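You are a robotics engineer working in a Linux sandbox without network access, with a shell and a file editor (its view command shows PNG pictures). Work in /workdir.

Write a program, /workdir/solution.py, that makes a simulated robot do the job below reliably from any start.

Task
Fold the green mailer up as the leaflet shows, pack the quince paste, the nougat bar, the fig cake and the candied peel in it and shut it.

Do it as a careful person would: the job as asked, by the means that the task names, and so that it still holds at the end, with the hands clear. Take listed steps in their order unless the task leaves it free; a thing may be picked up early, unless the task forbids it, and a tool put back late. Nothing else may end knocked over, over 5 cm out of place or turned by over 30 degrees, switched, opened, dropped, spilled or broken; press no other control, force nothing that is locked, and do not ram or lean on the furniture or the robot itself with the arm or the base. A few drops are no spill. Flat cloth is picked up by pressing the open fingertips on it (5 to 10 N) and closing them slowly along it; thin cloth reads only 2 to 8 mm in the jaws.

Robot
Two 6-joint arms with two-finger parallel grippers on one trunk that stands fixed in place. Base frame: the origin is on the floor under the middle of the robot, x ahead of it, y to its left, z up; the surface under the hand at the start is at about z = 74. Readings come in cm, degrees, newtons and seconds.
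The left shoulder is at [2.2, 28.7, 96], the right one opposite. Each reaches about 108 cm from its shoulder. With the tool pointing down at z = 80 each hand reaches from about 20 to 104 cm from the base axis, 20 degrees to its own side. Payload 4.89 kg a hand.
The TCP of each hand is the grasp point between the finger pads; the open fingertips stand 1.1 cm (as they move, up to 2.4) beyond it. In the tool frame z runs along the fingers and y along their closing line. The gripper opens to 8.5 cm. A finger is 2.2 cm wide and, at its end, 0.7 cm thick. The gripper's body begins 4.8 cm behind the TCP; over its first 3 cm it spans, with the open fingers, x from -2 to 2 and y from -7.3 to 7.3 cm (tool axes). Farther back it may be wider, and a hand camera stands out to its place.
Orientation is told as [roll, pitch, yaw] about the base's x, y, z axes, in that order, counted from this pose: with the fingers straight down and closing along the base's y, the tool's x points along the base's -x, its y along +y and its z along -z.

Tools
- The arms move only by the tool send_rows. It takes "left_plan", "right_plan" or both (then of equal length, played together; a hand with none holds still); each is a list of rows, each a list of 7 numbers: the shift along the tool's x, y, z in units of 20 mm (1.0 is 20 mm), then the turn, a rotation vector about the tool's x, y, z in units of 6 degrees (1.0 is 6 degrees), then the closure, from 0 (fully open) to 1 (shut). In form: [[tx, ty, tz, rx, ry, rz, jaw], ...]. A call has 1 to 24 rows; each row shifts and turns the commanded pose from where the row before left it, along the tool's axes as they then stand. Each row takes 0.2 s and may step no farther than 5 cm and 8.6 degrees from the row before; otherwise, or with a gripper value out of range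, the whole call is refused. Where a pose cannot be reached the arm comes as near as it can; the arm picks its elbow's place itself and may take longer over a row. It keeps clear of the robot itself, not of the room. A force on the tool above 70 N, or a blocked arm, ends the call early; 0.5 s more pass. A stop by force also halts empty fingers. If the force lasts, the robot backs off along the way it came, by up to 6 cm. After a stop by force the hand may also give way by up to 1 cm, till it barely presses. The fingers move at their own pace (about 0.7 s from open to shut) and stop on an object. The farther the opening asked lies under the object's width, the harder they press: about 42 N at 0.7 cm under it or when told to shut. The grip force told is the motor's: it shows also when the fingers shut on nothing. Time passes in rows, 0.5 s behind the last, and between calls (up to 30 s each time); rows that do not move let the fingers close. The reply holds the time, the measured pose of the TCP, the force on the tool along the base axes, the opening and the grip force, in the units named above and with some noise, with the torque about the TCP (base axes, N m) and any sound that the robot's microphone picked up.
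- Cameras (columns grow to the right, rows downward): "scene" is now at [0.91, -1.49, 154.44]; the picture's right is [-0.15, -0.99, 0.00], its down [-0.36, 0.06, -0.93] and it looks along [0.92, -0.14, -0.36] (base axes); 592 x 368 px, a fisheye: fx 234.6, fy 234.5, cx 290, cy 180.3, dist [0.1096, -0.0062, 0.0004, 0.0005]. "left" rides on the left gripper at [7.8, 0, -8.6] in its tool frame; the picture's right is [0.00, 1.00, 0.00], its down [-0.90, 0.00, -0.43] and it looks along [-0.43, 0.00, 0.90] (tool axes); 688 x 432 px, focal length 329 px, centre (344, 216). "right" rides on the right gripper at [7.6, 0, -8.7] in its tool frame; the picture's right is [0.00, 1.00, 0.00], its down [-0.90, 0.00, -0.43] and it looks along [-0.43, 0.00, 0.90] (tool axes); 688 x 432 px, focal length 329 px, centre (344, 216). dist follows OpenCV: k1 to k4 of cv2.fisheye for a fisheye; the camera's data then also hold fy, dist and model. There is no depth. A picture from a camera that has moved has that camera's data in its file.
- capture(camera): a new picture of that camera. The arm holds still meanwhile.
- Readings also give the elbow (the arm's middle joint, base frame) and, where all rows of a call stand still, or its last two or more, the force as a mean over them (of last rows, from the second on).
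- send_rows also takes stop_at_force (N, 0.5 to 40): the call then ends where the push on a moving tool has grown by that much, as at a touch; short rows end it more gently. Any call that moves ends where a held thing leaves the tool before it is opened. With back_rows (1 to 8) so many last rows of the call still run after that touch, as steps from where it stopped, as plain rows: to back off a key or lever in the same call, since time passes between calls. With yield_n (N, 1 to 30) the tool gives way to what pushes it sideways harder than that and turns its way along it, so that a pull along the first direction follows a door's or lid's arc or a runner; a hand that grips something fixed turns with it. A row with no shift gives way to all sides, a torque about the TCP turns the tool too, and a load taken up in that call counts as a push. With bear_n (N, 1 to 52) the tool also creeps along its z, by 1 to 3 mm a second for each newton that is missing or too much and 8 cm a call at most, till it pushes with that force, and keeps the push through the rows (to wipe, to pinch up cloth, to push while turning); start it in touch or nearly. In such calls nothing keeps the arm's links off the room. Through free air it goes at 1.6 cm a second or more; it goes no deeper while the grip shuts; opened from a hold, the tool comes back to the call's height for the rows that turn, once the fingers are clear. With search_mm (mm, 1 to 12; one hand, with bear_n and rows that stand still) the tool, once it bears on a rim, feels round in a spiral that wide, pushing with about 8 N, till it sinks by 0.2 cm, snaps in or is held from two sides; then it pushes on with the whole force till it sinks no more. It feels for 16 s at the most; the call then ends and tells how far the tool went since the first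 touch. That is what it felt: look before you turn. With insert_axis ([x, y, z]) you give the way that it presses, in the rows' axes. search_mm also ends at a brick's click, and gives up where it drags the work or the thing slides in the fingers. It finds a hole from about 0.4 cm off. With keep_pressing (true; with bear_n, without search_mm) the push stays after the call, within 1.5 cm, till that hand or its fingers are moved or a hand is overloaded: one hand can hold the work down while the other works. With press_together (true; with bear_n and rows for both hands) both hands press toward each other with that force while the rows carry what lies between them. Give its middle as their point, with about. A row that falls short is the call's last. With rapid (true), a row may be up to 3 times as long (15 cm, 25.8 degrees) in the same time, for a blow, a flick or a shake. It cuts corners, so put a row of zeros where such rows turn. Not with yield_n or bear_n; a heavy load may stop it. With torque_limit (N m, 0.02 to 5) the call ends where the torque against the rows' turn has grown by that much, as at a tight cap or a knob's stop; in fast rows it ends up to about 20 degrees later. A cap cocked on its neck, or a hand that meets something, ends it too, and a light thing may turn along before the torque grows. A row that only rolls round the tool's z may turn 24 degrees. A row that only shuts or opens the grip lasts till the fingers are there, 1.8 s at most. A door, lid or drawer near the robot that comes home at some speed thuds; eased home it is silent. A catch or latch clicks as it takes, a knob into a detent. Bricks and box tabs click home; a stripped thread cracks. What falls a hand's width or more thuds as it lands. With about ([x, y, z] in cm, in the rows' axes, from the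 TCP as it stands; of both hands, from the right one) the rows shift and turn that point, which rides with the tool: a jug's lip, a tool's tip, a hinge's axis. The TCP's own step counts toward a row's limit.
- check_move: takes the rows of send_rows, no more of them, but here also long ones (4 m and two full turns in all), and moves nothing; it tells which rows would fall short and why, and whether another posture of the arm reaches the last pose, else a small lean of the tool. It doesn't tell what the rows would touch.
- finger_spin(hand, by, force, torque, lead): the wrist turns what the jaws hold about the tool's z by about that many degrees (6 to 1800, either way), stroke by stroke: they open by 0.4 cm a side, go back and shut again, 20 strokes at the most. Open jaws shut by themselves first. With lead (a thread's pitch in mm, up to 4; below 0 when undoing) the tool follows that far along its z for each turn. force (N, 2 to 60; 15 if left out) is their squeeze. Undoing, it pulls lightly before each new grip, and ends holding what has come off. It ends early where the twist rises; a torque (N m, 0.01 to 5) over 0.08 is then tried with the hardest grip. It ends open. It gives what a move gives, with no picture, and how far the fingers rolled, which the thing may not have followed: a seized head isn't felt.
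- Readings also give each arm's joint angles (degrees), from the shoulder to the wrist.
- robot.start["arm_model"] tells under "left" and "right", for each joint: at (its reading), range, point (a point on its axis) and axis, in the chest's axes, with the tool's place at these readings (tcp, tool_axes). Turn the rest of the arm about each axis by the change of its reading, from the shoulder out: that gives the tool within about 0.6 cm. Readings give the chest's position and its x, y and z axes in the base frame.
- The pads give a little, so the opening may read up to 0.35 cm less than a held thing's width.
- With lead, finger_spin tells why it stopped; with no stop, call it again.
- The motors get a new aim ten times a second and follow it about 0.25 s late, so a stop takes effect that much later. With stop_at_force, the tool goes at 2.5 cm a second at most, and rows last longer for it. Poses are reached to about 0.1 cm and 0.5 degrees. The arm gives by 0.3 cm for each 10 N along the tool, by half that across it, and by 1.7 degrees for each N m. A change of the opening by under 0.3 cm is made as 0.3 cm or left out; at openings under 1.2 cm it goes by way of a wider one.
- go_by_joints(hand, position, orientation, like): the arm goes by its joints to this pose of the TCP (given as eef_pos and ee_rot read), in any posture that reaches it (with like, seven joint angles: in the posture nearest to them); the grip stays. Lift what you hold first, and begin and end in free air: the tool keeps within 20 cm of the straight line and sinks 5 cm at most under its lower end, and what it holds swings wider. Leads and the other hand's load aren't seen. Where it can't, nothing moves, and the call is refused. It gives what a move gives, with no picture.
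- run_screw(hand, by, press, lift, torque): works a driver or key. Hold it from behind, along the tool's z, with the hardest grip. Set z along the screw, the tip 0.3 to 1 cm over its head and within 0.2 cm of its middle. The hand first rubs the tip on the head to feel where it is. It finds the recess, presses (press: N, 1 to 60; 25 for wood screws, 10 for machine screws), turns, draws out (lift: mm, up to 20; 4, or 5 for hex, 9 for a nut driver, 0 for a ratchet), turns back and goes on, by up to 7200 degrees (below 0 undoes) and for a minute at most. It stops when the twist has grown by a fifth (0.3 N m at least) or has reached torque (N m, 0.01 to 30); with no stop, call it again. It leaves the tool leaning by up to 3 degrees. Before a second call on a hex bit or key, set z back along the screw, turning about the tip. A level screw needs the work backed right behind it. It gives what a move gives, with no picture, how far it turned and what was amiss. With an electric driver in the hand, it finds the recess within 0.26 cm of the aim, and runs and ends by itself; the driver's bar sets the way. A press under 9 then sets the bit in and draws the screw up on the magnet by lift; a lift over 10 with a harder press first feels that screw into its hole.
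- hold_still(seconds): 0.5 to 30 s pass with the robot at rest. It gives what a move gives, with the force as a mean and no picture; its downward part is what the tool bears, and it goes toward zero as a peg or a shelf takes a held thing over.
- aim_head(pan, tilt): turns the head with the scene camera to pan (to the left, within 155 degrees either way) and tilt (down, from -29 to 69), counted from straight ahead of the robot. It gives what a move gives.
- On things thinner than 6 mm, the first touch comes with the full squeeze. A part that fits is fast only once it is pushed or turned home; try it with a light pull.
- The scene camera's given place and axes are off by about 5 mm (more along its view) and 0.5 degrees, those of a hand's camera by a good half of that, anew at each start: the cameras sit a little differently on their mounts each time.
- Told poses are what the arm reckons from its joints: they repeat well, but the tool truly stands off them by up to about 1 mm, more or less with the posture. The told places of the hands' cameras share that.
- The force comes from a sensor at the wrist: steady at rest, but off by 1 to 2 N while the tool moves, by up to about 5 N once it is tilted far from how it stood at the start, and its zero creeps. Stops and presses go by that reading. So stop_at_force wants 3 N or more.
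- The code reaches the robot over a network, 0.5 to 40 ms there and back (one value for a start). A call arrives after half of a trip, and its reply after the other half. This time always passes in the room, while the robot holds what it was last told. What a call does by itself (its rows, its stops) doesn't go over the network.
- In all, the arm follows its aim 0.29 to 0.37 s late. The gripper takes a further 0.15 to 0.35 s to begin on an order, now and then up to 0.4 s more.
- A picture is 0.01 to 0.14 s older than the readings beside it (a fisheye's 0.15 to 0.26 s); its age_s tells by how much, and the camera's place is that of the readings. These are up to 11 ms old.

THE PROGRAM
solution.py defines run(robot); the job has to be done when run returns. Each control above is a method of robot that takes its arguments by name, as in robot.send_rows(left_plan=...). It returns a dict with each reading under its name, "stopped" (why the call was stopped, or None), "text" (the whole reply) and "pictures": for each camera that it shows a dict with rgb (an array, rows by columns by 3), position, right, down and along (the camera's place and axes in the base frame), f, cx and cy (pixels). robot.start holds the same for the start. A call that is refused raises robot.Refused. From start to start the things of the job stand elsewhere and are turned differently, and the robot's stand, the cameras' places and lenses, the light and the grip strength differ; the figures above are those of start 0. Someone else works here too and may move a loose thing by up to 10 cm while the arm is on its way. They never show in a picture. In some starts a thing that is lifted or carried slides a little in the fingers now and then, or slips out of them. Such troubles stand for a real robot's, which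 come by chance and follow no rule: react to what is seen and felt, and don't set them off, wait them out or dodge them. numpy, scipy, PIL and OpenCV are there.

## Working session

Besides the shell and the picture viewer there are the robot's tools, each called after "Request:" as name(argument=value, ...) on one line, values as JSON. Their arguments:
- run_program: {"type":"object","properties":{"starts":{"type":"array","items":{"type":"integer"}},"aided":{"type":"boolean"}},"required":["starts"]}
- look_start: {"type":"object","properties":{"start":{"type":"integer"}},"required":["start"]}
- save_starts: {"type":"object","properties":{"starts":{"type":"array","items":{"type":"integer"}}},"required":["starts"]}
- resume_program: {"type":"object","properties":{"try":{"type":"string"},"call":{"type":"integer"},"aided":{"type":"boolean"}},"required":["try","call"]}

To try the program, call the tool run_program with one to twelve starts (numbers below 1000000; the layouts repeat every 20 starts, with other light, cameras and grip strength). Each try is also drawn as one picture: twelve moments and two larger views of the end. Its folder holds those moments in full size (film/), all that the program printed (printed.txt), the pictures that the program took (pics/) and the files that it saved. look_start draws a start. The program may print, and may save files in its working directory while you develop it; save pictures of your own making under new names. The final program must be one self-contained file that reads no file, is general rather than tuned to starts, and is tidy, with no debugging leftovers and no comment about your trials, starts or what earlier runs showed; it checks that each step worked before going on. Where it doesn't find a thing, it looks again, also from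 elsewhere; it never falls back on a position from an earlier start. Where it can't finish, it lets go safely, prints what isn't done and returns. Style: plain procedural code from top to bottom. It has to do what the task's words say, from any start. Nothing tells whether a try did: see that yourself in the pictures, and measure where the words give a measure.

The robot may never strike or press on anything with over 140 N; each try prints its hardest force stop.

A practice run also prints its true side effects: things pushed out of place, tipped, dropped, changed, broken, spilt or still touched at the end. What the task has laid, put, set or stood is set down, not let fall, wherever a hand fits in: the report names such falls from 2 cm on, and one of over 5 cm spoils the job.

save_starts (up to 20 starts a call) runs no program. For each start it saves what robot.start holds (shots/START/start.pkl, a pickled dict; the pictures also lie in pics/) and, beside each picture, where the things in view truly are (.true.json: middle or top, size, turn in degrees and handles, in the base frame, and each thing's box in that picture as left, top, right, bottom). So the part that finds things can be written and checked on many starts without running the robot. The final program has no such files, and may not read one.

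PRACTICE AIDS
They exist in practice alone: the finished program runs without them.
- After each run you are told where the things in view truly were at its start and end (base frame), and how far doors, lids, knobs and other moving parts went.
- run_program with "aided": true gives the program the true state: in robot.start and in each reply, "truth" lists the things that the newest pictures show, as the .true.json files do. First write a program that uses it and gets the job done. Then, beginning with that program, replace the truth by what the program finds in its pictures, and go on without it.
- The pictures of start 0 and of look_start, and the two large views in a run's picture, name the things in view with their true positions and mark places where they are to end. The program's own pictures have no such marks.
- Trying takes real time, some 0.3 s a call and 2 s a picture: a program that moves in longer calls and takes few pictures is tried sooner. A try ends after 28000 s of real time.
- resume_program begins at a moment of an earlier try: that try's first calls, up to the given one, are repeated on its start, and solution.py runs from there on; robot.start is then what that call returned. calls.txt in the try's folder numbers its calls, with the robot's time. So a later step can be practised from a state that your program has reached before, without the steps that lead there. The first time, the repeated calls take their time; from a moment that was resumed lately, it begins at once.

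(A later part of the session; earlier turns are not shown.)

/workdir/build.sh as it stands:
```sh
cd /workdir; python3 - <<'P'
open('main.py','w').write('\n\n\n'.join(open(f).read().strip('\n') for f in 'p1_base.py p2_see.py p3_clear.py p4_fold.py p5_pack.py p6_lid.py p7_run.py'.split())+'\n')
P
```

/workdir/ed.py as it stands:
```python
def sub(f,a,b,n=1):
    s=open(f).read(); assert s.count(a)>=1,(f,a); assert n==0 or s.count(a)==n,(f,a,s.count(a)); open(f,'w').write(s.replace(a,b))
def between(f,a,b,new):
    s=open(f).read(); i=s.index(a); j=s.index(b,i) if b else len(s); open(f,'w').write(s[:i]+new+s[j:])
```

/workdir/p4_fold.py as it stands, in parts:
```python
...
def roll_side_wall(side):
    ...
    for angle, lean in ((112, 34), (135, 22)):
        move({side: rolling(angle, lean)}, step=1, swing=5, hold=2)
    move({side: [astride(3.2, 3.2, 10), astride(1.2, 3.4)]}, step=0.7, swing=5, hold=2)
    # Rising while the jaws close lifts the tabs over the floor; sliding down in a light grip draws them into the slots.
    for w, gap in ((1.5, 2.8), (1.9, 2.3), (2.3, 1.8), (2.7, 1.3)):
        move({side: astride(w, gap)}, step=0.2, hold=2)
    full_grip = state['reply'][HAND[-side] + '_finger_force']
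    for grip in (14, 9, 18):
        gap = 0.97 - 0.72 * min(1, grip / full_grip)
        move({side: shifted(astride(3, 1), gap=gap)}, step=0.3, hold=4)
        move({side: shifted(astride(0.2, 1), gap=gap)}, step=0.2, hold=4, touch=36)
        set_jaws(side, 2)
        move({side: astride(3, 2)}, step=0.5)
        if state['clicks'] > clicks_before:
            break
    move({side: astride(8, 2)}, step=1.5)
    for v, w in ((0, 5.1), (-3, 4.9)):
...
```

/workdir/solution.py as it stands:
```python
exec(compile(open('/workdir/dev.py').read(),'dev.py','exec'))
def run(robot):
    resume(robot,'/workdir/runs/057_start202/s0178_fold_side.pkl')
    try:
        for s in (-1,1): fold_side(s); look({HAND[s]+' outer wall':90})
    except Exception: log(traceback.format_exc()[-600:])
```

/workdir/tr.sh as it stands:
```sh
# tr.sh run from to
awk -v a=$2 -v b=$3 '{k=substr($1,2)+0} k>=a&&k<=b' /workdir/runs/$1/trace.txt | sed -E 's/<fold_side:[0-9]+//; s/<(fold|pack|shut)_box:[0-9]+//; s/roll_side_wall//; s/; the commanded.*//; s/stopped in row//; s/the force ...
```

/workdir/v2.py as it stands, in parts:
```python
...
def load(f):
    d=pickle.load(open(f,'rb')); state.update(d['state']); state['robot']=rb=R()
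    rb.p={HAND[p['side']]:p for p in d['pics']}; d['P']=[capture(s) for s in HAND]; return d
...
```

Request:
resume_program(try="057_start202", call=178)

```text
start 202: the program ran to its end; ended at 502 s after 73 calls; force stops 0; side effects: none; picture: runs/059_start202/film.png
truly, at the start (base frame, cm): green mailer middle [66.0, -10.1, 74.1], turned -91.0 degrees; quince paste middle [71.8, 21.7, 74.9], turned 14.0 degrees; green mailer inside top [66.4, -10.1, 74.3], turned -91.0 degrees; nougat bar middle [87.4, 9.5, 74.8], turned -157.0 degrees; fig cake middle [55.8, -45.0, 74.9], turned -163.0 degrees; candied peel middle [66.6, -39.1, 74.8], turned -16.0 degrees; green mailer left inner wall middle [66.3, 9.1, 74.1], turned to 0.0 degrees (shut 90.0, open 0.0); green mailer left front ear middle [57.8, 2.0, 74.1], turned to -0.0 degrees (shut 90.0, open 0.0); green mailer left wall top middle [66.3, 5.9, 74.1], turned to 0.0 degrees (shut 90.0, open 0.0); green mailer left outer wall middle [66.2, 2.7, 74.1], turned to -0.0 degrees (shut 90.0, open 0.0); green mailer right front ear middle [57.4, -21.9, 74.1], turned to -0.0 degrees (shut 90.0, open 0.0); green mailer left back ear middle [74.6, 1.8, 74.1], turned to 0.0 degrees (shut 90.0, open 0.0); green mailer right inner wall middle [65.7, -29.2, 74.1], turned to 0.0 degrees (shut 90.0, open 0.0); green mailer right wall top middle [65.8, -26.1, 74.1], turned to 0.0 degrees (shut 90.0, open 0.0); green mailer front wall middle [57.5, -10.0, 74.1], turned to 0.0 degrees (shut 90.0, open 0.0); green mailer right outer wall middle [65.8, -22.8, 74.1], turned to -0.0 degrees (shut 90.0, open 0.0)
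truly, at the end (base frame, cm): green mailer middle [58.0, 0.0, 74.1], turned -90.0 degrees; quince paste middle [66.1, 38.2, 74.9], turned 14.0 degrees; green mailer inside top [58.4, 0.0, 74.3], turned -90.0 degrees; nougat bar middle [77.7, 37.9, 74.8], turned -157.0 degrees; fig cake middle [55.8, -45.0, 74.9], turned -163.0 degrees; candied peel middle [66.6, -39.1, 74.8], turned -16.0 degrees; green mailer right lid wing middle [65.5, -10.9, 85.2], turned to 0.0 degrees (shut 90.0, open 0.0); green mailer left lid wing middle [65.7, 10.7, 85.2], turned to 0.1 degrees (shut 90.0, open 0.0); green mailer tuck flap middle [68.4, -0.1, 92.6], turned to -0.1 degrees (shut 90.0, open 0.0); green mailer right wall top middle [57.9, -9.6, 79.9], turned to 92.5 degrees (shut 90.0, open 0.0); green mailer left wall top middle [58.0, 9.5, 80.0], turned to 89.1 degrees (shut 90.0, open 0.0); green mailer lid middle [65.6, -0.1, 85.1], turned to -19.8 degrees (shut 90.0, open 0.0); green mailer right outer wall middle [57.9, -9.9, 77.1], turned to 89.5 degrees (shut 90.0, open 0.0); green mailer left outer wall middle [58.0, 9.8, 77.1], turned to 89.5 degrees (shut 90.0, open 0.0); green mailer right inner wall middle [57.9, -9.2, 77.1], turned to 86.8 degrees (shut 90.0, open 0.0); green mailer left inner wall middle [58.0, 9.1, 77.1], turned to 90.2 degrees (shut 90.0, open 0.0)
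truly, parts that move: green mailer left inner wall turns from 90 (shut) to 0 (open) degrees: 0 at the start, 0 to 111.3 on the way, 90.2 at the end; green mailer left front ear turns from 90 (shut) to 0 (open) degrees: -0 at the start, -16.4 to 146.1 on the way, 89.5 at the end; green mailer left wall top turns from 90 (shut) to 0 (open) degrees: 0 at the start, -0.6 to 90.5 on the way, 89.1 at the end; green mailer left outer wall turns from 90 (shut) to 0 (open) degrees: -0 at the start, -0 to 90.4 on the way, 89.5 at the end; green mailer right front ear turns from 90 (shut) to 0 (open) degrees: -0 at the start, -16.4 to 147.7 on the way, 89.5 at the end; green mailer left back ear turns from 90 (shut) to 0 (open) degrees: 0 at the start, -48.3 to 144.9 on the way, 89.5 at the end; green mailer right inner wall turns from 90 (shut) to 0 (open) degrees: 0 at the start, 0 to 110.6 on the way, 86.8 at the end; green mailer right wall top turns from 90 (shut) to 0 (open) degrees: 0 at the start, 0 to 99.5 on the way, 92.5 at the end
```

```bash
cd /workdir && sh tr.sh 059_start202 198 212;  grep -e look -e click runs/059*/log.txt | cut -c1-150
```

```text
#198 [401] :817 |l -9.4 0.0 2.6 F -2 1 -1 g1.20/1 |r 3.6 -5.7 2.8 F 3 -1 -0 g0.28/39
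#199 [403] :821 |l -9.5 -0.0 2.9 F -1 1 -4 g0.92/13 |r 3.5 -5.7 2.9 F 2 -2 3 g0.28/39
#200 [407] :822 |l -9.5 0.2 1.1 F -4 0 18 g0.92/13 |r 3.5 -5.7 2.7 F 1 -0 -2 g0.28/39 heard: click, click
#201 [410] set_jaws:190<:823 |l -9.5 0.2 1.1 F 0 -0 -0 g1.96/0 |r 3.5 -5.7 2.7 F 1 -0 0 g0.28/39
#202 [411] :824 |l -9.0 -0.0 2.9 F -0 -0 -1 g1.96/0 |r 3.5 -5.7 2.7 F 1 -0 0 g0.28/38
#203 [413] :827 |l -9.0 -0.0 7.9 F 0 -0 -1 g1.96/0 |r 3.5 -5.7 2.7 F 1 0 -0 g0.28/39
#204 [414] :829 |l -9.5 -0.0 6.9 F 0 -0 -0 g0.00/35 |r 3.5 -5.7 2.7 F 1 0 -0 g0.28/39
#205 [417] :830 |l -9.3 0.0 6.1 F 1 -6 24 g0.00/34 |r 3.5 -5.7 2.7 F 0 1 -3 g0.28/39
#206 [418] :831 |l -9.4 0.0 7.9 F 0 0 -0 g0.00/35 |r 3.5 -5.7 2.7 F 0 0 0 g0.28/38
#207 [420] :834 |l -25.0 -2.9 19.0 F 1 -0 0 g0.00/36 |r 3.5 -5.7 2.7 F 0 0 0 g0.28/38
#208 [422] set_jaws:190<let_go:744 |l -25.0 -2.9 19.0 F 0 0 -0 g0.00/36 |r 3.5 -5.7 2.9 F 1 -0 1 g3.40/0
#209 [423] let_go:745 |l -25.0 -2.9 19.0 F 1 0 -0 g0.00/36 |r 8.0 -5.7 14.0 F 1 -0 0 g3.40/0
#210 [428] take_pictures:429<look:471 |l -14.9 5.8 26.9 F 1 -0 -0 g8.52/0 |r 14.1 -7.6 27.0 F 0 0 0 g8.52/0
  !! #200 roll_side_wall:822<fold_side:843 heard: click, click
#214 [429] look place 57.9 0.0 -90.5 ag 0.97 clicks 2 FW=90/90 BW=88/88 lid=-17/-17 RFE=92/92 LFE=90/90 RBE=92/92 LBE=87/87 LOW=90/90 LWT=90/90 LIW=90
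  !! #237 roll_side_wall:822<fold_side:843 heard: click, click
#251 [501] look place 58.0 0.1 -90.8 ag 0.96 clicks 4 ROW=92/92 RWT=90/90 RIW=90/90
```

```bash
cd /workdir && python3 - <<'E'
from ed import *
sub('p4_fold.py',"gap = 0.97 - 0.72 * min(1, grip / full_grip)","gap = 0.97 - 0.72 * grip / max(grip, full_grip)")
E
sh build.sh; cat > t4.py <<'E'
import glob,re,sys
for d in sorted(sum([glob.glob(f'/workdir/runs/{r}_start*') for r in sys.argv[1:]],[])):
    pos={}; out=[]; last=None
    for l in open(d+'/log.txt'):
        if ' sweets' in l:
            for n,x,y in re.findall(r'(\w):(-?\d+) (-?\d+)',l):
                p=(int(x),int(y))
                if n in pos and max(abs(p[0]-pos[n][0]),abs(p[1]-pos[n][1]))>=3: out.append(f"{l.split()[0]} {n}{pos[n]}->{p}")
                pos[n]=p
        m=re.match(r'#\d+ (set_aside|pack) (\w)',l)
        if m: pos.pop(m[2],None)
        m=re.search(r'place (\S+) (\S+) (\S+)',l)
        if m and 'look' in l:
            p=tuple(map(float,m.groups()))
            if last and (abs(p[0]-last[0])>3.5 and p[0]!=55 or abs(p[1]-last[1])>1.5 or abs(p[2]-last[2])>4): out.append(f"{l.split()[0]} M{last}->{p}")
            last=p
    print(d[-12:],*out)
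E
python3 t4.py 050 057; grep -e slide -e place_blank -e calib runs/057_start206/log.txt | cut -c1-100; ls runs/057_start206/*slide*; python3 - <<'E'
import pickle,glob
for f in sorted(glob.glob('/workdir/runs/057_start206/*slide_blank*')): print(pickle.load(open(f,'rb'))['state']['place'])
E
```

```text
050_start100
050_start104 #56 q(74, 30)->(70, 26) #138 M(46.4, -1.2, -88.8)->(55.1, 0.0, -89.7)
050_start107
050_start113 #51 f(72, -30)->(78, -34)
050_start118 #27 q(49, 23)->(45, 26) #138 M(45.8, 0.0, -91.6)->(54.9, 0.1, -89.9)
057_start201
057_start202
057_start203
057_start205 #116 M(50.6, -0.0, -89.2)->(55.2, 0.2, -89.2)
057_start206
057_start208
057_start209 #251 q(69, 40)->(65, 49)
057_start210 #34 f(56, -20)->(52, -15)
057_start212 #55 q(84, 51)->(91, 48)
057_start214
057_start215 #259 n(70, 40)->(64, 44)
057_start216
#12 calibrate place 57.0 0.4 -111.2 err -0.05 -0.10 -0.2 edge 43.10000000000026 {1: array([ 0.01, -0
#65 slide_blank 50.6 0.0 -90.0
#72 slide_blank 50.6 0.0 -90.0
#75 [118] place_blank place 51.5 -0.1 -92.7 err -0.02 -0.10 -0.7
runs/057_start206/s0060_slide_blank.pkl
runs/057_start206/s0068_slide_blank.pkl
runs/057_start206/s0112_slide_box.pkl
[  56.95516796    0.42004028 -111.17425642]
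[ 53.24790526  -0.66703782 -94.47828761]
```

```bash
cd /workdir && awk 'length>120{print FILENAME": "FNR": "$0}' p*.py; echo "exec(compile(open('/workdir/dev.py').read(),'dev.py','exec'))" > solution.py
```

```text
p2_see.py: 105:             cv2.fillPoly(drawn, [np.round((2 * project(picture, face, mount) + 0.5) * 16).astype(np.int32)], 255, shift=4)
p2_see.py: 257:                         [*second] + [0] * 12, [0.1, 0.1, 0.3] + [0.1, 0.1, 0.2, 0.2, 0.2, 0.3] * 2, [0.01] * 3 + [1] * 12)
p3_clear.py: 90: CORNER_PAIRS = [(((14.6 * m, -5.7), (m, -1)), ((-u * m, v), (-m, 1))) for m in (1, -1) for u, v in ((14.6, 5.7), (8.7, 21.6))]
p3_clear.py: 101:     """The blank's places on its way: with its middle to the pivot, round by swing, and to the goal once it faces right."""
p3_clear.py: 113:     """The way and the pair of corners that turn the blank farthest, with the hands abreast, in reach and on the table."""
p3_clear.py: 122:             beyond = max(0, state['edge'] + 0.3 - tips[..., 0].min(), np.linalg.norm(tips - SHOULDERS, axis=2).max() - 92)
p4_fold.py: 38:     move({-1: pose((12, 4, 19), turn(U, -15) @ CAMERA_OUTSIDE, 0, -1), 1: pose((12, -17, 15), turn(U, 20) @ CAMERA_FRONT)})
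p4_fold.py: 222:     """This side's hand on the top corner of the lid, with the back wall at this angle and the lid leaning forward by lean."""
p5_pack.py: 25:     move({side: [at(vec(30, -2, 2.6)), at(vec(21, -2, 2.6)), at(vec(18, -2, 7.3)), at(home + 7 * W), at(home + 2.5 * W)]},
p7_run.py: 12:     move({side: shifted(state['aim'][side], back=7 * (state['aim'][side][0][2] < TABLE + 26)) for side in HAND}, step=1.5)
p7_run.py: 13:     move({side: shifted(state['aim'][side], W * max(0, TABLE + 26 - state['aim'][side][0][2])) for side in HAND}, step=3)
```

Request:
run_program(starts=[220,222,224,227,228,231,233,234,236,237,238,239], aided=true)

```text
start 220: the program ran to its end; ended at 822 s after 394 calls; force stops 0; side effects: none; picture: runs/060_start220/film.png
truly, at the start (base frame, cm): green mailer middle [77.8, -14.6, 74.1], turned -36.0 degrees; quince paste middle [95.0, 26.0, 74.9], turned 106.0 degrees; green mailer inside top [78.0, -14.3, 74.3], turned -36.0 degrees; nougat bar middle [67.8, 10.9, 74.8], turned -150.0 degrees; fig cake middle [65.6, -35.8, 74.9], turned 165.0 degrees; candied peel middle [99.5, -34.9, 74.8], turned 132.0 degrees; green mailer left inner wall middle [62.4, -3.2, 74.1], turned to 0.0 degrees (shut 90.0, open 0.0); green mailer left back ear middle [73.1, -0.7, 74.1], turned to 0.0 degrees (shut 90.0, open 0.0); green mailer left wall top middle [64.9, -5.1, 74.1], turned to 0.0 degrees (shut 90.0, open 0.0); green mailer left lid wing middle [79.2, 5.5, 74.1], turned to 0.0 degrees (shut 90.0, open 0.0); green mailer right front ear middle [82.5, -28.5, 74.1], turned to -0.0 degrees (shut 90.0, open 0.0); green mailer left outer wall middle [67.5, -7.0, 74.1], turned to -0.0 degrees (shut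 90.0, open 0.0); green mailer front wall middle [72.7, -21.4, 74.1], turned to 0.0 degrees (shut 90.0, open 0.0); green mailer left front ear middle [63.2, -14.3, 74.1], turned to -0.0 degrees (shut 90.0, open 0.0); green mailer right outer wall middle [88.1, -22.1, 74.1], turned to -0.0 degrees (shut 90.0, open 0.0); green mailer right wall top middle [90.7, -24.1, 74.1], turned to 0.0 degrees (shut 90.0, open 0.0)
truly, at the end (base frame, cm): green mailer right wall top middle [67.9, -9.0, 80.0], turned to 88.7 degrees (shut 90.0, open 0.0); green mailer left wall top middle [67.6, 10.0, 80.0], turned to 89.2 degrees (shut 90.0, open 0.0); green mailer right lid wing middle [67.9, -8.1, 77.6], turned to 91.8 degrees (shut 90.0, open 0.0); green mailer left lid wing middle [67.6, 9.1, 77.6], turned to 92.0 degrees (shut 90.0, open 0.0); green mailer right outer wall middle [67.9, -9.3, 77.1], turned to 89.5 degrees (shut 90.0, open 0.0); green mailer left outer wall middle [67.6, 10.4, 77.1], turned to 89.5 degrees (shut 90.0, open 0.0); green mailer right inner wall middle [67.9, -8.6, 77.1], turned to 90.6 degrees (shut 90.0, open 0.0); green mailer left inner wall middle [67.6, 9.6, 77.1], turned to 90.1 degrees (shut 90.0, open 0.0); green mailer lid middle [67.8, 0.5, 79.7], turned to 91.1 degrees (shut 90.0, open 0.0); green mailer front wall middle [62.0, 0.4, 77.0], turned to 89.1 degrees (shut 90.0, open 0.0); green mailer tuck flap middle [62.3, 0.4, 76.9], turned to 88.4 degrees (shut 90.0, open 0.0); green mailer back wall middle [73.3, 0.6, 77.1], turned to 91.3 degrees (shut 90.0, open 0.0)
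truly, parts that move: green mailer left inner wall turns from 90 (shut) to 0 (open) degrees: 0 at the start, 0 to 110.4 on the way, 90.1 at the end; green mailer left back ear turns from 90 (shut) to 0 (open) degrees: 0 at the start, -48.2 to 146.2 on the way, 89.5 at the end; green mailer left wall top turns from 90 (shut) to 0 (open) degrees: 0 at the start, -0.6 to 91.8 on the way, 89.2 at the end; green mailer left lid wing turns from 90 (shut) to 0 (open) degrees: 0 at the start, 0 to 156.2 on the way, 92 at the end; green mailer right front ear turns from 90 (shut) to 0 (open) degrees: -0 at the start, -17.2 to 147.1 on the way, 89.5 at the end; green mailer left outer wall turns from 90 (shut) to 0 (open) degrees: -0 at the start, -0.1 to 90.4 on the way, 89.5 at the end; green mailer front wall turns from 90 (shut) to 0 (open) degrees: 0 at the start, 0 to 142.5 on the way, 89.1 at the end; green mailer left front ear turns from 90 (shut) to 0 (open) degrees: -0 at the start, -17.2 to 148.5 on the way, 89.5 at the end
The mailer is folded, packed and shut.

start 222: the program ran to its end; ended at 624 s after 301 calls; force stops 0; side effects: none; picture: runs/060_start222/film.png
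truly, at the start (base frame, cm): green mailer middle [66.0, -10.1, 74.1], turned -91.0 degrees; quince paste middle [71.8, 21.7, 74.9], turned 14.0 degrees; green mailer inside top [66.4, -10.1, 74.3], turned -91.0 degrees; nougat bar middle [87.4, 9.5, 74.8], turned -157.0 degrees; fig cake middle [55.8, -45.0, 74.9], turned -163.0 degrees; candied peel middle [66.6, -39.1, 74.8], turned -16.0 degrees; green mailer right front ear middle [57.4, -21.9, 74.1], turned to -0.0 degrees (shut 90.0, open 0.0); green mailer left inner wall middle [66.3, 9.1, 74.1], turned to 0.0 degrees (shut 90.0, open 0.0); green mailer right inner wall middle [65.7, -29.2, 74.1], turned to 0.0 degrees (shut 90.0, open 0.0); green mailer left wall top middle [66.3, 5.9, 74.1], turned to 0.0 degrees (shut 90.0, open 0.0); green mailer right wall top middle [65.8, -26.1, 74.1], turned to 0.0 degrees (shut 90.0, open 0.0); green mailer left front ear middle [57.8, 2.0, 74.1], turned to -0.0 degrees (shut 90.0, open 0.0); green mailer right outer wall middle [65.8, -22.8, 74.1], turned to -0.0 degrees (shut 90.0, open 0.0); green mailer left outer wall middle [66.2, 2.7, 74.1], turned to -0.0 degrees (shut 90.0, open 0.0); green mailer front wall middle [57.5, -10.0, 74.1], turned to 0.0 degrees (shut 90.0, open 0.0); green mailer left back ear middle [74.6, 1.8, 74.1], turned to 0.0 degrees (shut 90.0, open 0.0)
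truly, at the end (base frame, cm): green mailer middle [57.8, 0.2, 74.1], turned -90.0 degrees; quince paste middle [66.1, 38.5, 74.9], turned 14.0 degrees; green mailer inside top [58.2, 0.2, 74.3], turned -90.0 degrees; nougat bar middle [78.3, 37.9, 74.8], turned -157.0 degrees; fig cake middle [55.8, -45.0, 74.9], turned -163.0 degrees; candied peel middle [66.6, -39.1, 74.8], turned -16.0 degrees; green mailer left lid wing middle [66.9, 11.0, 84.8], turned to 0.0 degrees (shut 90.0, open 0.0); green mailer right lid wing middle [66.8, -10.7, 84.8], turned to 0.0 degrees (shut 90.0, open 0.0); green mailer left inner wall middle [57.8, 10.9, 80.2], turned to 71.1 degrees (shut 90.0, open 0.0); green mailer left wall top middle [57.8, 13.6, 79.1], turned to 40.0 degrees (shut 90.0, open 0.0); green mailer tuck flap middle [70.7, 0.1, 91.8], turned to -0.2 degrees (shut 90.0, open 0.0); green mailer lid middle [66.8, 0.1, 84.7], turned to -21.1 degrees (shut 90.0, open 0.0); green mailer left front ear middle [54.4, 9.8, 77.2], turned to 87.5 degrees (shut 90.0, open 0.0); green mailer right front ear middle [54.3, -9.5, 77.2], turned to 85.3 degrees (shut 90.0, open 0.0); green mailer left outer wall middle [57.8, 11.8, 76.4], turned to 51.9 degrees (shut 90.0, open 0.0); green mailer left back ear middle [61.4, 9.8, 77.2], turned to 86.1 degrees (shut 90.0, open 0.0)
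truly, parts that move: green mailer right front ear turns from 90 (shut) to 0 (open) degrees: -0 at the start, -17.3 to 145.9 on the way, 85.3 at the end; green mailer left inner wall turns from 90 (shut) to 0 (open) degrees: 0 at the start, 0 to 119.8 on the way, 71.1 at the end; green mailer right inner wall turns from 90 (shut) to 0 (open) degrees: 0 at the start, 0 to 0.3 on the way, 0.2 at the end; green mailer left wall top turns from 90 (shut) to 0 (open) degrees: 0 at the start, -0.7 to 75.3 on the way, 40 at the end; green mailer right wall top turns from 90 (shut) to 0 (open) degrees: 0 at the start, 0 to 1.2 on the way, 0.8 at the end; green mailer left front ear turns from 90 (shut) to 0 (open) degrees: -0 at the start, -17.3 to 149 on the way, 87.5 at the end; green mailer right outer wall turns from 90 (shut) to 0 (open) degrees: -0 at the start, -0 to 11.5 on the way, 0.8 at the end; green mailer left outer wall turns from 90 (shut) to 0 (open) degrees: -0 at the start, -0 to 90.4 on the way, 51.9 at the end
Not done: fold the mailer, pack it, shut it (not folded as it should be: left outer wall).

start 224: the program ran to its end; ended at 815 s after 387 calls; force stops 0; side effects: none; picture: runs/060_start224/film.png
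truly, at the start (base frame, cm): green mailer middle [54.4, -8.0, 74.1], turned -87.0 degrees; quince paste middle [73.9, 30.1, 74.9], turned -173.0 degrees; green mailer inside top [54.8, -8.0, 74.3], turned -87.0 degrees; nougat bar middle [69.8, 16.0, 74.8], turned 44.0 degrees; fig cake middle [83.1, -26.7, 74.9], turned 17.0 degrees; candied peel middle [55.7, -36.5, 74.8], turned 34.0 degrees; green mailer left inner wall middle [53.4, 11.1, 74.1], turned to 0.0 degrees (shut 90.0, open 0.0); green mailer left wall top middle [53.5, 8.0, 74.1], turned to 0.0 degrees (shut 90.0, open 0.0); green mailer left outer wall middle [53.7, 4.7, 74.1], turned to -0.0 degrees (shut 90.0, open 0.0); green mailer left back ear middle [62.1, 4.4, 74.1], turned to 0.0 degrees (shut 90.0, open 0.0); green mailer right inner wall middle [55.4, -27.1, 74.1], turned to 0.0 degrees (shut 90.0, open 0.0); green mailer right wall top middle [55.2, -24.0, 74.1], turned to 0.0 degrees (shut 90.0, open 0.0); green mailer right outer wall middle [55.1, -20.7, 74.1], turned to -0.0 degrees (shut 90.0, open 0.0); green mailer left front ear middle [45.3, 3.5, 74.1], turned to -0.0 degrees (shut 90.0, open 0.0); green mailer left lid wing middle [70.8, 3.7, 74.1], turned to 0.0 degrees (shut 90.0, open 0.0); green mailer right back ear middle [63.4, -19.5, 74.1], turned to 0.0 degrees (shut 90.0, open 0.0)
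truly, at the end (base frame, cm): green mailer left wall top middle [56.2, 9.8, 79.9], turned to 92.1 degrees (shut 90.0, open 0.0); green mailer right wall top middle [55.3, -9.3, 80.0], turned to 88.6 degrees (shut 90.0, open 0.0); green mailer left lid wing middle [56.2, 8.9, 77.6], turned to 91.8 degrees (shut 90.0, open 0.0); green mailer right lid wing middle [55.4, -8.4, 77.6], turned to 92.0 degrees (shut 90.0, open 0.0); green mailer left outer wall middle [56.2, 10.1, 77.1], turned to 89.5 degrees (shut 90.0, open 0.0); green mailer right outer wall middle [55.3, -9.6, 77.1], turned to 89.5 degrees (shut 90.0, open 0.0); green mailer left inner wall middle [56.2, 9.4, 77.1], turned to 87.2 degrees (shut 90.0, open 0.0); green mailer right inner wall middle [55.3, -8.9, 77.1], turned to 90.7 degrees (shut 90.0, open 0.0); green mailer lid middle [55.8, 0.2, 79.7], turned to 91.1 degrees (shut 90.0, open 0.0); green mailer front wall middle [50.1, 0.5, 77.0], turned to 89.3 degrees (shut 90.0, open 0.0); green mailer tuck flap middle [50.4, 0.5, 76.9], turned to 88.4 degrees (shut 90.0, open 0.0); green mailer back wall middle [61.3, 0.0, 77.1], turned to 91.2 degrees (shut 90.0, open 0.0)
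truly, parts that move: green mailer left inner wall turns from 90 (shut) to 0 (open) degrees: 0 at the start, 0 to 111 on the way, 87.2 at the end; green mailer left wall top turns from 90 (shut) to 0 (open) degrees: 0 at the start, -0.8 to 93.8 on the way, 92.1 at the end; green mailer left outer wall turns from 90 (shut) to 0 (open) degrees: -0 at the start, -0 to 90.4 on the way, 89.5 at the end; green mailer left back ear turns from 90 (shut) to 0 (open) degrees: 0 at the start, -50.1 to 146.7 on the way, 89.5 at the end; green mailer right inner wall turns from 90 (shut) to 0 (open) degrees: 0 at the start, 0 to 109.4 on the way, 90.7 at the end; green mailer right wall top turns from 90 (shut) to 0 (open) degrees: 0 at the start, 0 to 99.4 on the way, 88.6 at the end; green mailer right outer wall turns from 90 (shut) to 0 (open) degrees: -0 at the start, -0 to 90.4 on the way, 89.5 at the end; green mailer left front ear turns from 90 (shut) to 0 (open) degrees: -0 at the start, -21.3 to 149.8 on the way, 89.5 at the end
The mailer is folded, packed and shut.

start 227: the program ran to its end; ended at 789 s after 363 calls; force stops 0; side effects: none; picture: runs/060_start227/film.png
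truly, at the start (base frame, cm): green mailer middle [76.9, 11.0, 74.1], turned -165.0 degrees; quince paste middle [62.3, 34.4, 74.9], turned 3.0 degrees; green mailer inside top [77.0, 10.6, 74.3], turned -165.0 degrees; nougat bar middle [74.3, 40.1, 74.8], turned -25.0 degrees; fig cake middle [68.5, -37.6, 74.9], turned -32.0 degrees; candied peel middle [74.1, -22.9, 74.8], turned 88.0 degrees; green mailer right lid wing middle [70.8, -8.2, 74.1], turned to 0.0 degrees (shut 90.0, open 0.0); green mailer tuck flap middle [83.3, -13.1, 74.1], turned to -0.0 degrees (shut 90.0, open 0.0); green mailer right back ear middle [67.5, -0.2, 74.1], turned to 0.0 degrees (shut 90.0, open 0.0); green mailer right front ear middle [63.2, 16.1, 74.1], turned to -0.0 degrees (shut 90.0, open 0.0); green mailer lid middle [81.2, -5.4, 74.1], turned to -0.0 degrees (shut 90.0, open 0.0); green mailer front wall middle [74.7, 19.2, 74.1], turned to 0.0 degrees (shut 90.0, open 0.0); green mailer right outer wall middle [64.6, 7.7, 74.1], turned to -0.0 degrees (shut 90.0, open 0.0); green mailer right wall top middle [61.4, 6.9, 74.1], turned to 0.0 degrees (shut 90.0, open 0.0); green mailer back wall middle [79.1, 2.7, 74.1], turned to -0.0 degrees (shut 90.0, open 0.0); green mailer right inner wall middle [58.4, 6.1, 74.1], turned to 0.0 degrees (shut 90.0, open 0.0)
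truly, at the end (base frame, cm): green mailer right wall top middle [63.0, -9.3, 80.0], turned to 89.2 degrees (shut 90.0, open 0.0); green mailer left wall top middle [62.4, 9.7, 80.0], turned to 87.9 degrees (shut 90.0, open 0.0); green mailer right lid wing middle [63.0, -8.4, 77.6], turned to 92.0 degrees (shut 90.0, open 0.0); green mailer left lid wing middle [62.4, 8.8, 77.6], turned to 92.1 degrees (shut 90.0, open 0.0); green mailer right outer wall middle [63.0, -9.7, 77.1], turned to 89.5 degrees (shut 90.0, open 0.0); green mailer left outer wall middle [62.3, 10.0, 77.1], turned to 89.5 degrees (shut 90.0, open 0.0); green mailer right inner wall middle [63.0, -9.0, 77.1], turned to 90.1 degrees (shut 90.0, open 0.0); green mailer left inner wall middle [62.4, 9.3, 77.1], turned to 91.4 degrees (shut 90.0, open 0.0); green mailer lid middle [62.7, 0.2, 79.7], turned to 91.3 degrees (shut 90.0, open 0.0); green mailer front wall middle [57.0, 0.0, 77.0], turned to 89.3 degrees (shut 90.0, open 0.0); green mailer tuck flap middle [57.3, 0.0, 76.9], turned to 88.2 degrees (shut 90.0, open 0.0); green mailer back wall middle [68.3, 0.4, 77.1], turned to 91.1 degrees (shut 90.0, open 0.0)
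truly, parts that move: green mailer right lid wing turns from 90 (shut) to 0 (open) degrees: 0 at the start, 0 to 156.3 on the way, 92 at the end; green mailer tuck flap turns from 90 (shut) to 0 (open) degrees: -0 at the start, -2.2 to 121.8 on the way, 88.2 at the end; green mailer right back ear turns from 90 (shut) to 0 (open) degrees: 0 at the start, -51 to 144.6 on the way, 89.5 at the end; green mailer right front ear turns from 90 (shut) to 0 (open) degrees: -0 at the start, -16.9 to 148.2 on the way, 89.5 at the end; green mailer lid turns from 90 (shut) to 0 (open) degrees: -0 at the start, -41.5 to 91.3 on the way, 91.3 at the end; green mailer front wall turns from 90 (shut) to 0 (open) degrees: 0 at the start, -0.2 to 142.4 on the way, 89.3 at the end; green mailer right outer wall turns from 90 (shut) to 0 (open) degrees: -0 at the start, -0 to 90.4 on the way, 89.5 at the end; green mailer right wall top turns from 90 (shut) to 0 (open) degrees: 0 at the start, 0 to 99.6 on the way, 89.2 at the end
The mailer is folded, packed and shut.

start 228: the program ran to its end; ended at 881 s after 409 calls; force stops 0; side effects: none; picture: runs/060_start228/film.png
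truly, at the start (base frame, cm): green mailer middle [62.8, 10.3, 74.1], turned -115.0 degrees; quince paste middle [82.5, 41.5, 74.9], turned 51.0 degrees; green mailer inside top [63.1, 10.1, 74.3], turned -115.0 degrees; nougat bar middle [88.8, 21.8, 74.8], turned 49.0 degrees; fig cake middle [59.5, -25.9, 74.9], turned -89.0 degrees; candied peel middle [78.1, -14.7, 74.8], turned 59.0 degrees; green mailer left inner wall middle [70.7, 27.7, 74.1], turned to 0.0 degrees (shut 90.0, open 0.0); green mailer left wall top middle [69.4, 24.8, 74.1], turned to 0.0 degrees (shut 90.0, open 0.0); green mailer left outer wall middle [68.1, 21.9, 74.1], turned to -0.0 degrees (shut 90.0, open 0.0); green mailer right inner wall middle [54.8, -7.1, 74.1], turned to 0.0 degrees (shut 90.0, open 0.0); green mailer left front ear middle [60.1, 24.7, 74.1], turned to -0.0 degrees (shut 90.0, open 0.0); green mailer right wall top middle [56.1, -4.3, 74.1], turned to 0.0 degrees (shut 90.0, open 0.0); green mailer left back ear middle [75.4, 17.7, 74.1], turned to 0.0 degrees (shut 90.0, open 0.0); green mailer right outer wall middle [57.5, -1.3, 74.1], turned to -0.0 degrees (shut 90.0, open 0.0); green mailer right back ear middle [65.5, -4.1, 74.1], turned to 0.0 degrees (shut 90.0, open 0.0); green mailer right front ear middle [50.1, 2.9, 74.1], turned to -0.0 degrees (shut 90.0, open 0.0)
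truly, at the end (base frame, cm): green mailer left wall top middle [57.6, 9.7, 80.0], turned to 86.0 degrees (shut 90.0, open 0.0); green mailer right wall top middle [57.3, -9.3, 79.9], turned to 91.1 degrees (shut 90.0, open 0.0); green mailer left lid wing middle [57.6, 8.8, 77.6], turned to 93.0 degrees (shut 90.0, open 0.0); green mailer right lid wing middle [57.4, -8.4, 77.6], turned to 93.3 degrees (shut 90.0, open 0.0); green mailer left outer wall middle [57.6, 10.1, 77.1], turned to 89.5 degrees (shut 90.0, open 0.0); green mailer right outer wall middle [57.3, -9.7, 77.1], turned to 89.5 degrees (shut 90.0, open 0.0); green mailer left inner wall middle [57.6, 9.3, 77.1], turned to 93.3 degrees (shut 90.0, open 0.0); green mailer right inner wall middle [57.3, -8.9, 77.1], turned to 88.2 degrees (shut 90.0, open 0.0); green mailer lid middle [57.5, 0.2, 79.8], turned to 90.8 degrees (shut 90.0, open 0.0); green mailer tuck flap middle [52.1, 0.3, 77.0], turned to 88.8 degrees (shut 90.0, open 0.0); green mailer front wall middle [51.8, 0.3, 77.0], turned to 89.2 degrees (shut 90.0, open 0.0); green mailer back wall middle [63.1, 0.1, 77.1], turned to 91.2 degrees (shut 90.0, open 0.0)
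truly, parts that move: green mailer left inner wall turns from 90 (shut) to 0 (open) degrees: 0 at the start, 0 to 110.7 on the way, 93.3 at the end; green mailer left wall top turns from 90 (shut) to 0 (open) degrees: 0 at the start, -0.7 to 86.4 on the way, 86 at the end; green mailer left outer wall turns from 90 (shut) to 0 (open) degrees: -0 at the start, -0 to 90.4 on the way, 89.5 at the end; green mailer right inner wall turns from 90 (shut) to 0 (open) degrees: 0 at the start, 0 to 110.7 on the way, 88.2 at the end; green mailer left front ear turns from 90 (shut) to 0 (open) degrees: -0 at the start, -16.5 to 147 on the way, 89.5 at the end; green mailer right wall top turns from 90 (shut) to 0 (open) degrees: 0 at the start, 0 to 99.3 on the way, 91.1 at the end; green mailer left back ear turns from 90 (shut) to 0 (open) degrees: 0 at the start, -47.6 to 148.3 on the way, 89.5 at the end; green mailer right outer wall turns from 90 (shut) to 0 (open) degrees: -0 at the start, -0 to 90.4 on the way, 89.5 at the end
The mailer is folded, packed and shut.

start 231: the program ran to its end; ended at 868 s after 411 calls; force stops 0; side effects: none; picture: runs/060_start231/film.png
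truly, at the start (base frame, cm): green mailer middle [74.6, -6.3, 74.1], turned 96.0 degrees; quince paste middle [88.6, 13.7, 74.9], turned -25.0 degrees; green mailer inside top [74.2, -6.3, 74.3], turned 96.0 degrees; nougat bar middle [75.3, 23.7, 74.8], turned -43.0 degrees; fig cake middle [66.4, -48.5, 74.9], turned -54.0 degrees; candied peel middle [88.5, -32.6, 74.8], turned 165.0 degrees; green mailer right lid wing middle [56.5, 2.7, 74.1], turned to 0.0 degrees (shut 90.0, open 0.0); green mailer right back ear middle [65.0, 4.7, 74.1], turned to 0.0 degrees (shut 90.0, open 0.0); green mailer right inner wall middle [72.6, 12.8, 74.1], turned to 0.0 degrees (shut 90.0, open 0.0); green mailer right wall top middle [72.9, 9.6, 74.1], turned to 0.0 degrees (shut 90.0, open 0.0); green mailer left lid wing middle [58.9, -18.9, 74.1], turned to 0.0 degrees (shut 90.0, open 0.0); green mailer right outer wall middle [73.3, 6.4, 74.1], turned to -0.0 degrees (shut 90.0, open 0.0); green mailer lid middle [57.8, -8.1, 74.1], turned to -0.0 degrees (shut 90.0, open 0.0); green mailer left back ear middle [67.6, -19.1, 74.1], turned to 0.0 degrees (shut 90.0, open 0.0); green mailer tuck flap middle [49.8, -9.0, 74.1], turned to -0.0 degrees (shut 90.0, open 0.0); green mailer back wall middle [66.1, -7.2, 74.1], turned to -0.0 degrees (shut 90.0, open 0.0)
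truly, at the end (base frame, cm): green mailer right wall top middle [57.4, -9.1, 80.0], turned to 86.6 degrees (shut 90.0, open 0.0); green mailer left wall top middle [57.3, 10.0, 79.9], turned to 92.3 degrees (shut 90.0, open 0.0); green mailer right lid wing middle [57.4, -8.2, 77.6], turned to 90.8 degrees (shut 90.0, open 0.0); green mailer left lid wing middle [57.4, 9.1, 77.6], turned to 92.1 degrees (shut 90.0, open 0.0); green mailer right outer wall middle [57.4, -9.4, 77.1], turned to 89.5 degrees (shut 90.0, open 0.0); green mailer left outer wall middle [57.3, 10.3, 77.1], turned to 89.5 degrees (shut 90.0, open 0.0); green mailer right inner wall middle [57.4, -8.7, 77.1], turned to 92.7 degrees (shut 90.0, open 0.0); green mailer left inner wall middle [57.3, 9.6, 77.1], turned to 87.0 degrees (shut 90.0, open 0.0); green mailer lid middle [57.4, 0.5, 79.7], turned to 91.1 degrees (shut 90.0, open 0.0); green mailer front wall middle [51.7, 0.4, 77.0], turned to 89.2 degrees (shut 90.0, open 0.0); green mailer tuck flap middle [52.0, 0.4, 76.9], turned to 88.4 degrees (shut 90.0, open 0.0); green mailer back wall middle [63.0, 0.5, 77.1], turned to 91.3 degrees (shut 90.0, open 0.0)
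truly, parts that move: green mailer right lid wing turns from 90 (shut) to 0 (open) degrees: 0 at the start, 0 to 155.1 on the way, 90.8 at the end; green mailer right back ear turns from 90 (shut) to 0 (open) degrees: 0 at the start, -57.6 to 146.4 on the way, 89.5 at the end; green mailer right inner wall turns from 90 (shut) to 0 (open) degrees: 0 at the start, 0 to 110.1 on the way, 92.7 at the end; green mailer right wall top turns from 90 (shut) to 0 (open) degrees: 0 at the start, -0.3 to 99.7 on the way, 86.6 at the end; green mailer left lid wing turns from 90 (shut) to 0 (open) degrees: 0 at the start, 0 to 156.2 on the way, 92.1 at the end; green mailer right outer wall turns from 90 (shut) to 0 (open) degrees: -0 at the start, -0 to 90.4 on the way, 89.5 at the end; green mailer lid turns from 90 (shut) to 0 (open) degrees: -0 at the start, -46.1 to 91.2 on the way, 91.1 at the end; green mailer left back ear turns from 90 (shut) to 0 (open) degrees: 0 at the start, -57.6 to 152.2 on the way, 89.5 at the end
The mailer is folded, packed and shut.

start 233: the program ran to its end; ended at 820 s after 392 calls; force stops 0; side effects: none; picture: runs/060_start233/film.png
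truly, at the start (base frame, cm): green mailer middle [68.5, 16.2, 74.1], turned -58.0 degrees; quince paste middle [55.1, 39.9, 74.9], turned 74.0 degrees; green mailer inside top [68.8, 16.4, 74.3], turned -58.0 degrees; nougat bar middle [83.2, 48.9, 74.8], turned -63.0 degrees; fig cake middle [72.0, -30.1, 74.9], turned -157.0 degrees; candied peel middle [78.3, -14.8, 74.8], turned -150.0 degrees; green mailer left inner wall middle [58.4, 32.5, 74.1], turned to 0.0 degrees (shut 90.0, open 0.0); green mailer left wall top middle [60.1, 29.8, 74.1], turned to 0.0 degrees (shut 90.0, open 0.0); green mailer left outer wall middle [61.8, 27.0, 74.1], turned to -0.0 degrees (shut 90.0, open 0.0); green mailer left front ear middle [55.0, 22.0, 74.1], turned to -0.0 degrees (shut 90.0, open 0.0); green mailer left back ear middle [69.3, 30.8, 74.1], turned to 0.0 degrees (shut 90.0, open 0.0); green mailer right front ear middle [67.6, 1.6, 74.1], turned to -0.0 degrees (shut 90.0, open 0.0); green mailer left lid wing middle [77.3, 34.4, 74.1], turned to 0.0 degrees (shut 90.0, open 0.0); green mailer front wall middle [61.2, 11.7, 74.1], turned to 0.0 degrees (shut 90.0, open 0.0); green mailer right outer wall middle [75.2, 5.4, 74.1], turned to -0.0 degrees (shut 90.0, open 0.0); green mailer right wall top middle [76.9, 2.6, 74.1], turned to 0.0 degrees (shut 90.0, open 0.0)
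truly, at the end (base frame, cm): green mailer right wall top middle [57.8, -9.8, 80.0], turned to 89.0 degrees (shut 90.0, open 0.0); green mailer left wall top middle [58.4, 9.2, 80.0], turned to 89.5 degrees (shut 90.0, open 0.0); green mailer right lid wing middle [57.9, -9.0, 77.6], turned to 91.1 degrees (shut 90.0, open 0.0); green mailer left lid wing middle [58.4, 8.3, 77.6], turned to 92.1 degrees (shut 90.0, open 0.0); green mailer right outer wall middle [57.8, -10.2, 77.1], turned to 89.5 degrees (shut 90.0, open 0.0); green mailer left outer wall middle [58.4, 9.5, 77.1], turned to 89.5 degrees (shut 90.0, open 0.0); green mailer right inner wall middle [57.8, -9.4, 77.1], turned to 90.3 degrees (shut 90.0, open 0.0); green mailer left inner wall middle [58.4, 8.8, 77.1], turned to 89.8 degrees (shut 90.0, open 0.0); green mailer lid middle [58.2, -0.3, 79.7], turned to 91.2 degrees (shut 90.0, open 0.0); green mailer front wall middle [52.4, -0.1, 77.0], turned to 89.2 degrees (shut 90.0, open 0.0); green mailer tuck flap middle [52.7, -0.1, 76.9], turned to 88.4 degrees (shut 90.0, open 0.0); green mailer back wall middle [63.7, -0.5, 77.1], turned to 91.2 degrees (shut 90.0, open 0.0)
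truly, parts that move: green mailer left inner wall turns from 90 (shut) to 0 (open) degrees: 0 at the start, 0 to 111 on the way, 89.8 at the end; green mailer left wall top turns from 90 (shut) to 0 (open) degrees: 0 at the start, -0.6 to 91.2 on the way, 89.5 at the end; green mailer left outer wall turns from 90 (shut) to 0 (open) degrees: -0 at the start, -0.1 to 90.4 on the way, 89.5 at the end; green mailer left front ear turns from 90 (shut) to 0 (open) degrees: -0 at the start, -20.4 to 148.9 on the way, 89.5 at the end; green mailer left back ear turns from 90 (shut) to 0 (open) degrees: 0 at the start, -50.5 to 145.6 on the way, 89.5 at the end; green mailer right front ear turns from 90 (shut) to 0 (open) degrees: -0 at the start, -20.4 to 147.7 on the way, 89.5 at the end; green mailer left lid wing turns from 90 (shut) to 0 (open) degrees: 0 at the start, 0 to 156.3 on the way, 92.1 at the end; green mailer front wall turns from 90 (shut) to 0 (open) degrees: 0 at the start, 0 to 143.7 on the way, 89.2 at the end
The mailer is folded, packed and shut.

start 234: the program ran to its end; ended at 815 s after 381 calls; force stops 0; side effects: none; picture: runs/060_start234/film.png
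truly, at the start (base frame, cm): green mailer middle [64.2, -10.2, 74.1], turned -93.0 degrees; quince paste middle [66.2, 20.6, 74.9], turned -5.0 degrees; green mailer inside top [64.6, -10.2, 74.3], turned -93.0 degrees; nougat bar middle [76.9, 26.9, 74.8], turned 32.0 degrees; fig cake middle [56.8, -40.3, 74.9], turned -58.0 degrees; candied peel middle [70.7, -44.6, 74.8], turned -123.0 degrees; green mailer right front ear middle [55.1, -21.7, 74.1], turned to -0.0 degrees (shut 90.0, open 0.0); green mailer right inner wall middle [63.1, -29.3, 74.1], turned to 0.0 degrees (shut 90.0, open 0.0); green mailer right wall top middle [63.3, -26.1, 74.1], turned to 0.0 degrees (shut 90.0, open 0.0); green mailer right outer wall middle [63.5, -22.9, 74.1], turned to -0.0 degrees (shut 90.0, open 0.0); green mailer left front ear middle [56.4, 2.3, 74.1], turned to -0.0 degrees (shut 90.0, open 0.0); green mailer left inner wall middle [65.2, 9.0, 74.1], turned to 0.0 degrees (shut 90.0, open 0.0); green mailer left wall top middle [65.1, 5.8, 74.1], turned to 0.0 degrees (shut 90.0, open 0.0); green mailer left outer wall middle [64.9, 2.6, 74.1], turned to -0.0 degrees (shut 90.0, open 0.0); green mailer front wall middle [55.7, -9.7, 74.1], turned to 0.0 degrees (shut 90.0, open 0.0); green mailer right back ear middle [71.9, -22.6, 74.1], turned to 0.0 degrees (shut 90.0, open 0.0)
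truly, at the end (base frame, cm): green mailer left wall top middle [57.9, 9.7, 80.0], turned to 83.6 degrees (shut 90.0, open 0.0); green mailer right wall top middle [57.8, -9.3, 79.9], turned to 92.5 degrees (shut 90.0, open 0.0); green mailer left lid wing middle [57.9, 8.8, 77.6], turned to 92.2 degrees (shut 90.0, open 0.0); green mailer right lid wing middle [57.8, -8.4, 77.6], turned to 92.0 degrees (shut 90.0, open 0.0); green mailer left outer wall middle [57.9, 10.1, 77.1], turned to 89.6 degrees (shut 90.0, open 0.0); green mailer right outer wall middle [57.8, -9.7, 77.1], turned to 89.5 degrees (shut 90.0, open 0.0); green mailer left inner wall middle [57.9, 9.3, 77.2], turned to 95.6 degrees (shut 90.0, open 0.0); green mailer right inner wall middle [57.8, -8.9, 77.1], turned to 86.8 degrees (shut 90.0, open 0.0); green mailer lid middle [57.9, 0.2, 79.7], turned to 90.9 degrees (shut 90.0, open 0.0); green mailer front wall middle [52.1, 0.2, 77.0], turned to 89.1 degrees (shut 90.0, open 0.0); green mailer tuck flap middle [52.4, 0.2, 77.0], turned to 88.7 degrees (shut 90.0, open 0.0); green mailer back wall middle [63.4, 0.2, 77.1], turned to 91.3 degrees (shut 90.0, open 0.0)
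truly, parts that move: green mailer right front ear turns from 90 (shut) to 0 (open) degrees: -0 at the start, -19.8 to 151.4 on the way, 89.5 at the end; green mailer right inner wall turns from 90 (shut) to 0 (open) degrees: 0 at the start, 0 to 109.6 on the way, 86.8 at the end; green mailer right wall top turns from 90 (shut) to 0 (open) degrees: 0 at the start, 0 to 99.6 on the way, 92.5 at the end; green mailer right outer wall turns from 90 (shut) to 0 (open) degrees: -0 at the start, -0 to 90.4 on the way, 89.5 at the end; green mailer left front ear turns from 90 (shut) to 0 (open) degrees: -0 at the start, -19.8 to 144.3 on the way, 89.5 at the end; green mailer left inner wall turns from 90 (shut) to 0 (open) degrees: 0 at the start, 0 to 110.6 on the way, 95.6 at the end; green mailer left wall top turns from 90 (shut) to 0 (open) degrees: 0 at the start, -0.7 to 84.6 on the way, 83.6 at the end; green mailer left outer wall turns from 90 (shut) to 0 (open) degrees: -0 at the start, -0 to 90.4 on the way, 89.6 at the end
The mailer is folded, packed and shut.

start 236: the program ran to its end; ended at 827 s after 394 calls; force stops 0; side effects: none; picture: runs/060_start236/film.png
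truly, at the start (base frame, cm): green mailer middle [79.8, -8.4, 74.1], turned 167.0 degrees; quince paste middle [71.3, 32.0, 74.9], turned 125.0 degrees; green mailer inside top [79.7, -8.8, 74.3], turned 167.0 degrees; nougat bar middle [73.3, 23.3, 74.8], turned 149.0 degrees; fig cake middle [62.3, -36.9, 74.9], turned -118.0 degrees; candied peel middle [76.1, -50.3, 74.8], turned 119.0 degrees; green mailer right front ear middle [70.1, 2.5, 74.1], turned to -0.0 degrees (shut 90.0, open 0.0); green mailer right inner wall middle [61.1, -4.0, 74.1], turned to 0.0 degrees (shut 90.0, open 0.0); green mailer right wall top middle [64.2, -4.7, 74.1], turned to 0.0 degrees (shut 90.0, open 0.0); green mailer right lid wing middle [65.3, -22.5, 74.1], turned to 0.0 degrees (shut 90.0, open 0.0); green mailer right outer wall middle [67.4, -5.5, 74.1], turned to -0.0 degrees (shut 90.0, open 0.0); green mailer tuck flap middle [74.0, -32.7, 74.1], turned to -0.0 degrees (shut 90.0, open 0.0); green mailer right back ear middle [66.2, -13.9, 74.1], turned to 0.0 degrees (shut 90.0, open 0.0); green mailer lid middle [75.9, -24.9, 74.1], turned to -0.0 degrees (shut 90.0, open 0.0); green mailer front wall middle [81.7, -0.1, 74.1], turned to 0.0 degrees (shut 90.0, open 0.0); green mailer back wall middle [77.8, -16.8, 74.1], turned to -0.0 degrees (shut 90.0, open 0.0)
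truly, at the end (base frame, cm): green mailer left wall top middle [62.0, 9.5, 80.0], turned to 83.2 degrees (shut 90.0, open 0.0); green mailer right wall top middle [61.9, -9.5, 80.0], turned to 88.8 degrees (shut 90.0, open 0.0); green mailer left lid wing middle [62.1, 8.7, 77.6], turned to 91.3 degrees (shut 90.0, open 0.0); green mailer right lid wing middle [62.0, -8.6, 77.6], turned to 92.8 degrees (shut 90.0, open 0.0); green mailer left outer wall middle [62.0, 9.9, 77.1], turned to 89.6 degrees (shut 90.0, open 0.0); green mailer right outer wall middle [61.9, -9.8, 77.1], turned to 89.5 degrees (shut 90.0, open 0.0); green mailer left inner wall middle [62.0, 9.2, 77.2], turned to 96.1 degrees (shut 90.0, open 0.0); green mailer right inner wall middle [61.9, -9.1, 77.1], turned to 90.5 degrees (shut 90.0, open 0.0); green mailer lid middle [62.0, 0.0, 79.7], turned to 91.1 degrees (shut 90.0, open 0.0); green mailer front wall middle [56.3, 0.1, 77.0], turned to 89.1 degrees (shut 90.0, open 0.0); green mailer tuck flap middle [56.6, 0.1, 76.9], turned to 88.4 degrees (shut 90.0, open 0.0); green mailer back wall middle [67.6, 0.0, 77.1], turned to 91.3 degrees (shut 90.0, open 0.0)
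truly, parts that move: green mailer right front ear turns from 90 (shut) to 0 (open) degrees: -0 at the start, -20.2 to 151.2 on the way, 89.5 at the end; green mailer right inner wall turns from 90 (shut) to 0 (open) degrees: 0 at the start, 0 to 107.8 on the way, 90.5 at the end; green mailer right wall top turns from 90 (shut) to 0 (open) degrees: 0 at the start, -0.1 to 99.2 on the way, 88.8 at the end; green mailer right lid wing turns from 90 (shut) to 0 (open) degrees: 0 at the start, 0 to 157.8 on the way, 92.8 at the end; green mailer right outer wall turns from 90 (shut) to 0 (open) degrees: -0 at the start, -0 to 90.4 on the way, 89.5 at the end; green mailer tuck flap turns from 90 (shut) to 0 (open) degrees: -0 at the start, -1.4 to 122.9 on the way, 88.4 at the end; green mailer right back ear turns from 90 (shut) to 0 (open) degrees: 0 at the start, -51 to 146.7 on the way, 89.5 at the end; green mailer lid turns from 90 (shut) to 0 (open) degrees: -0 at the start, -44.9 to 91.1 on the way, 91.1 at the end
The mailer is folded, packed and shut.

start 237: the program ran to its end; ended at 817 s after 395 calls; force stops 0; side effects: none; picture: runs/060_start237/film.png
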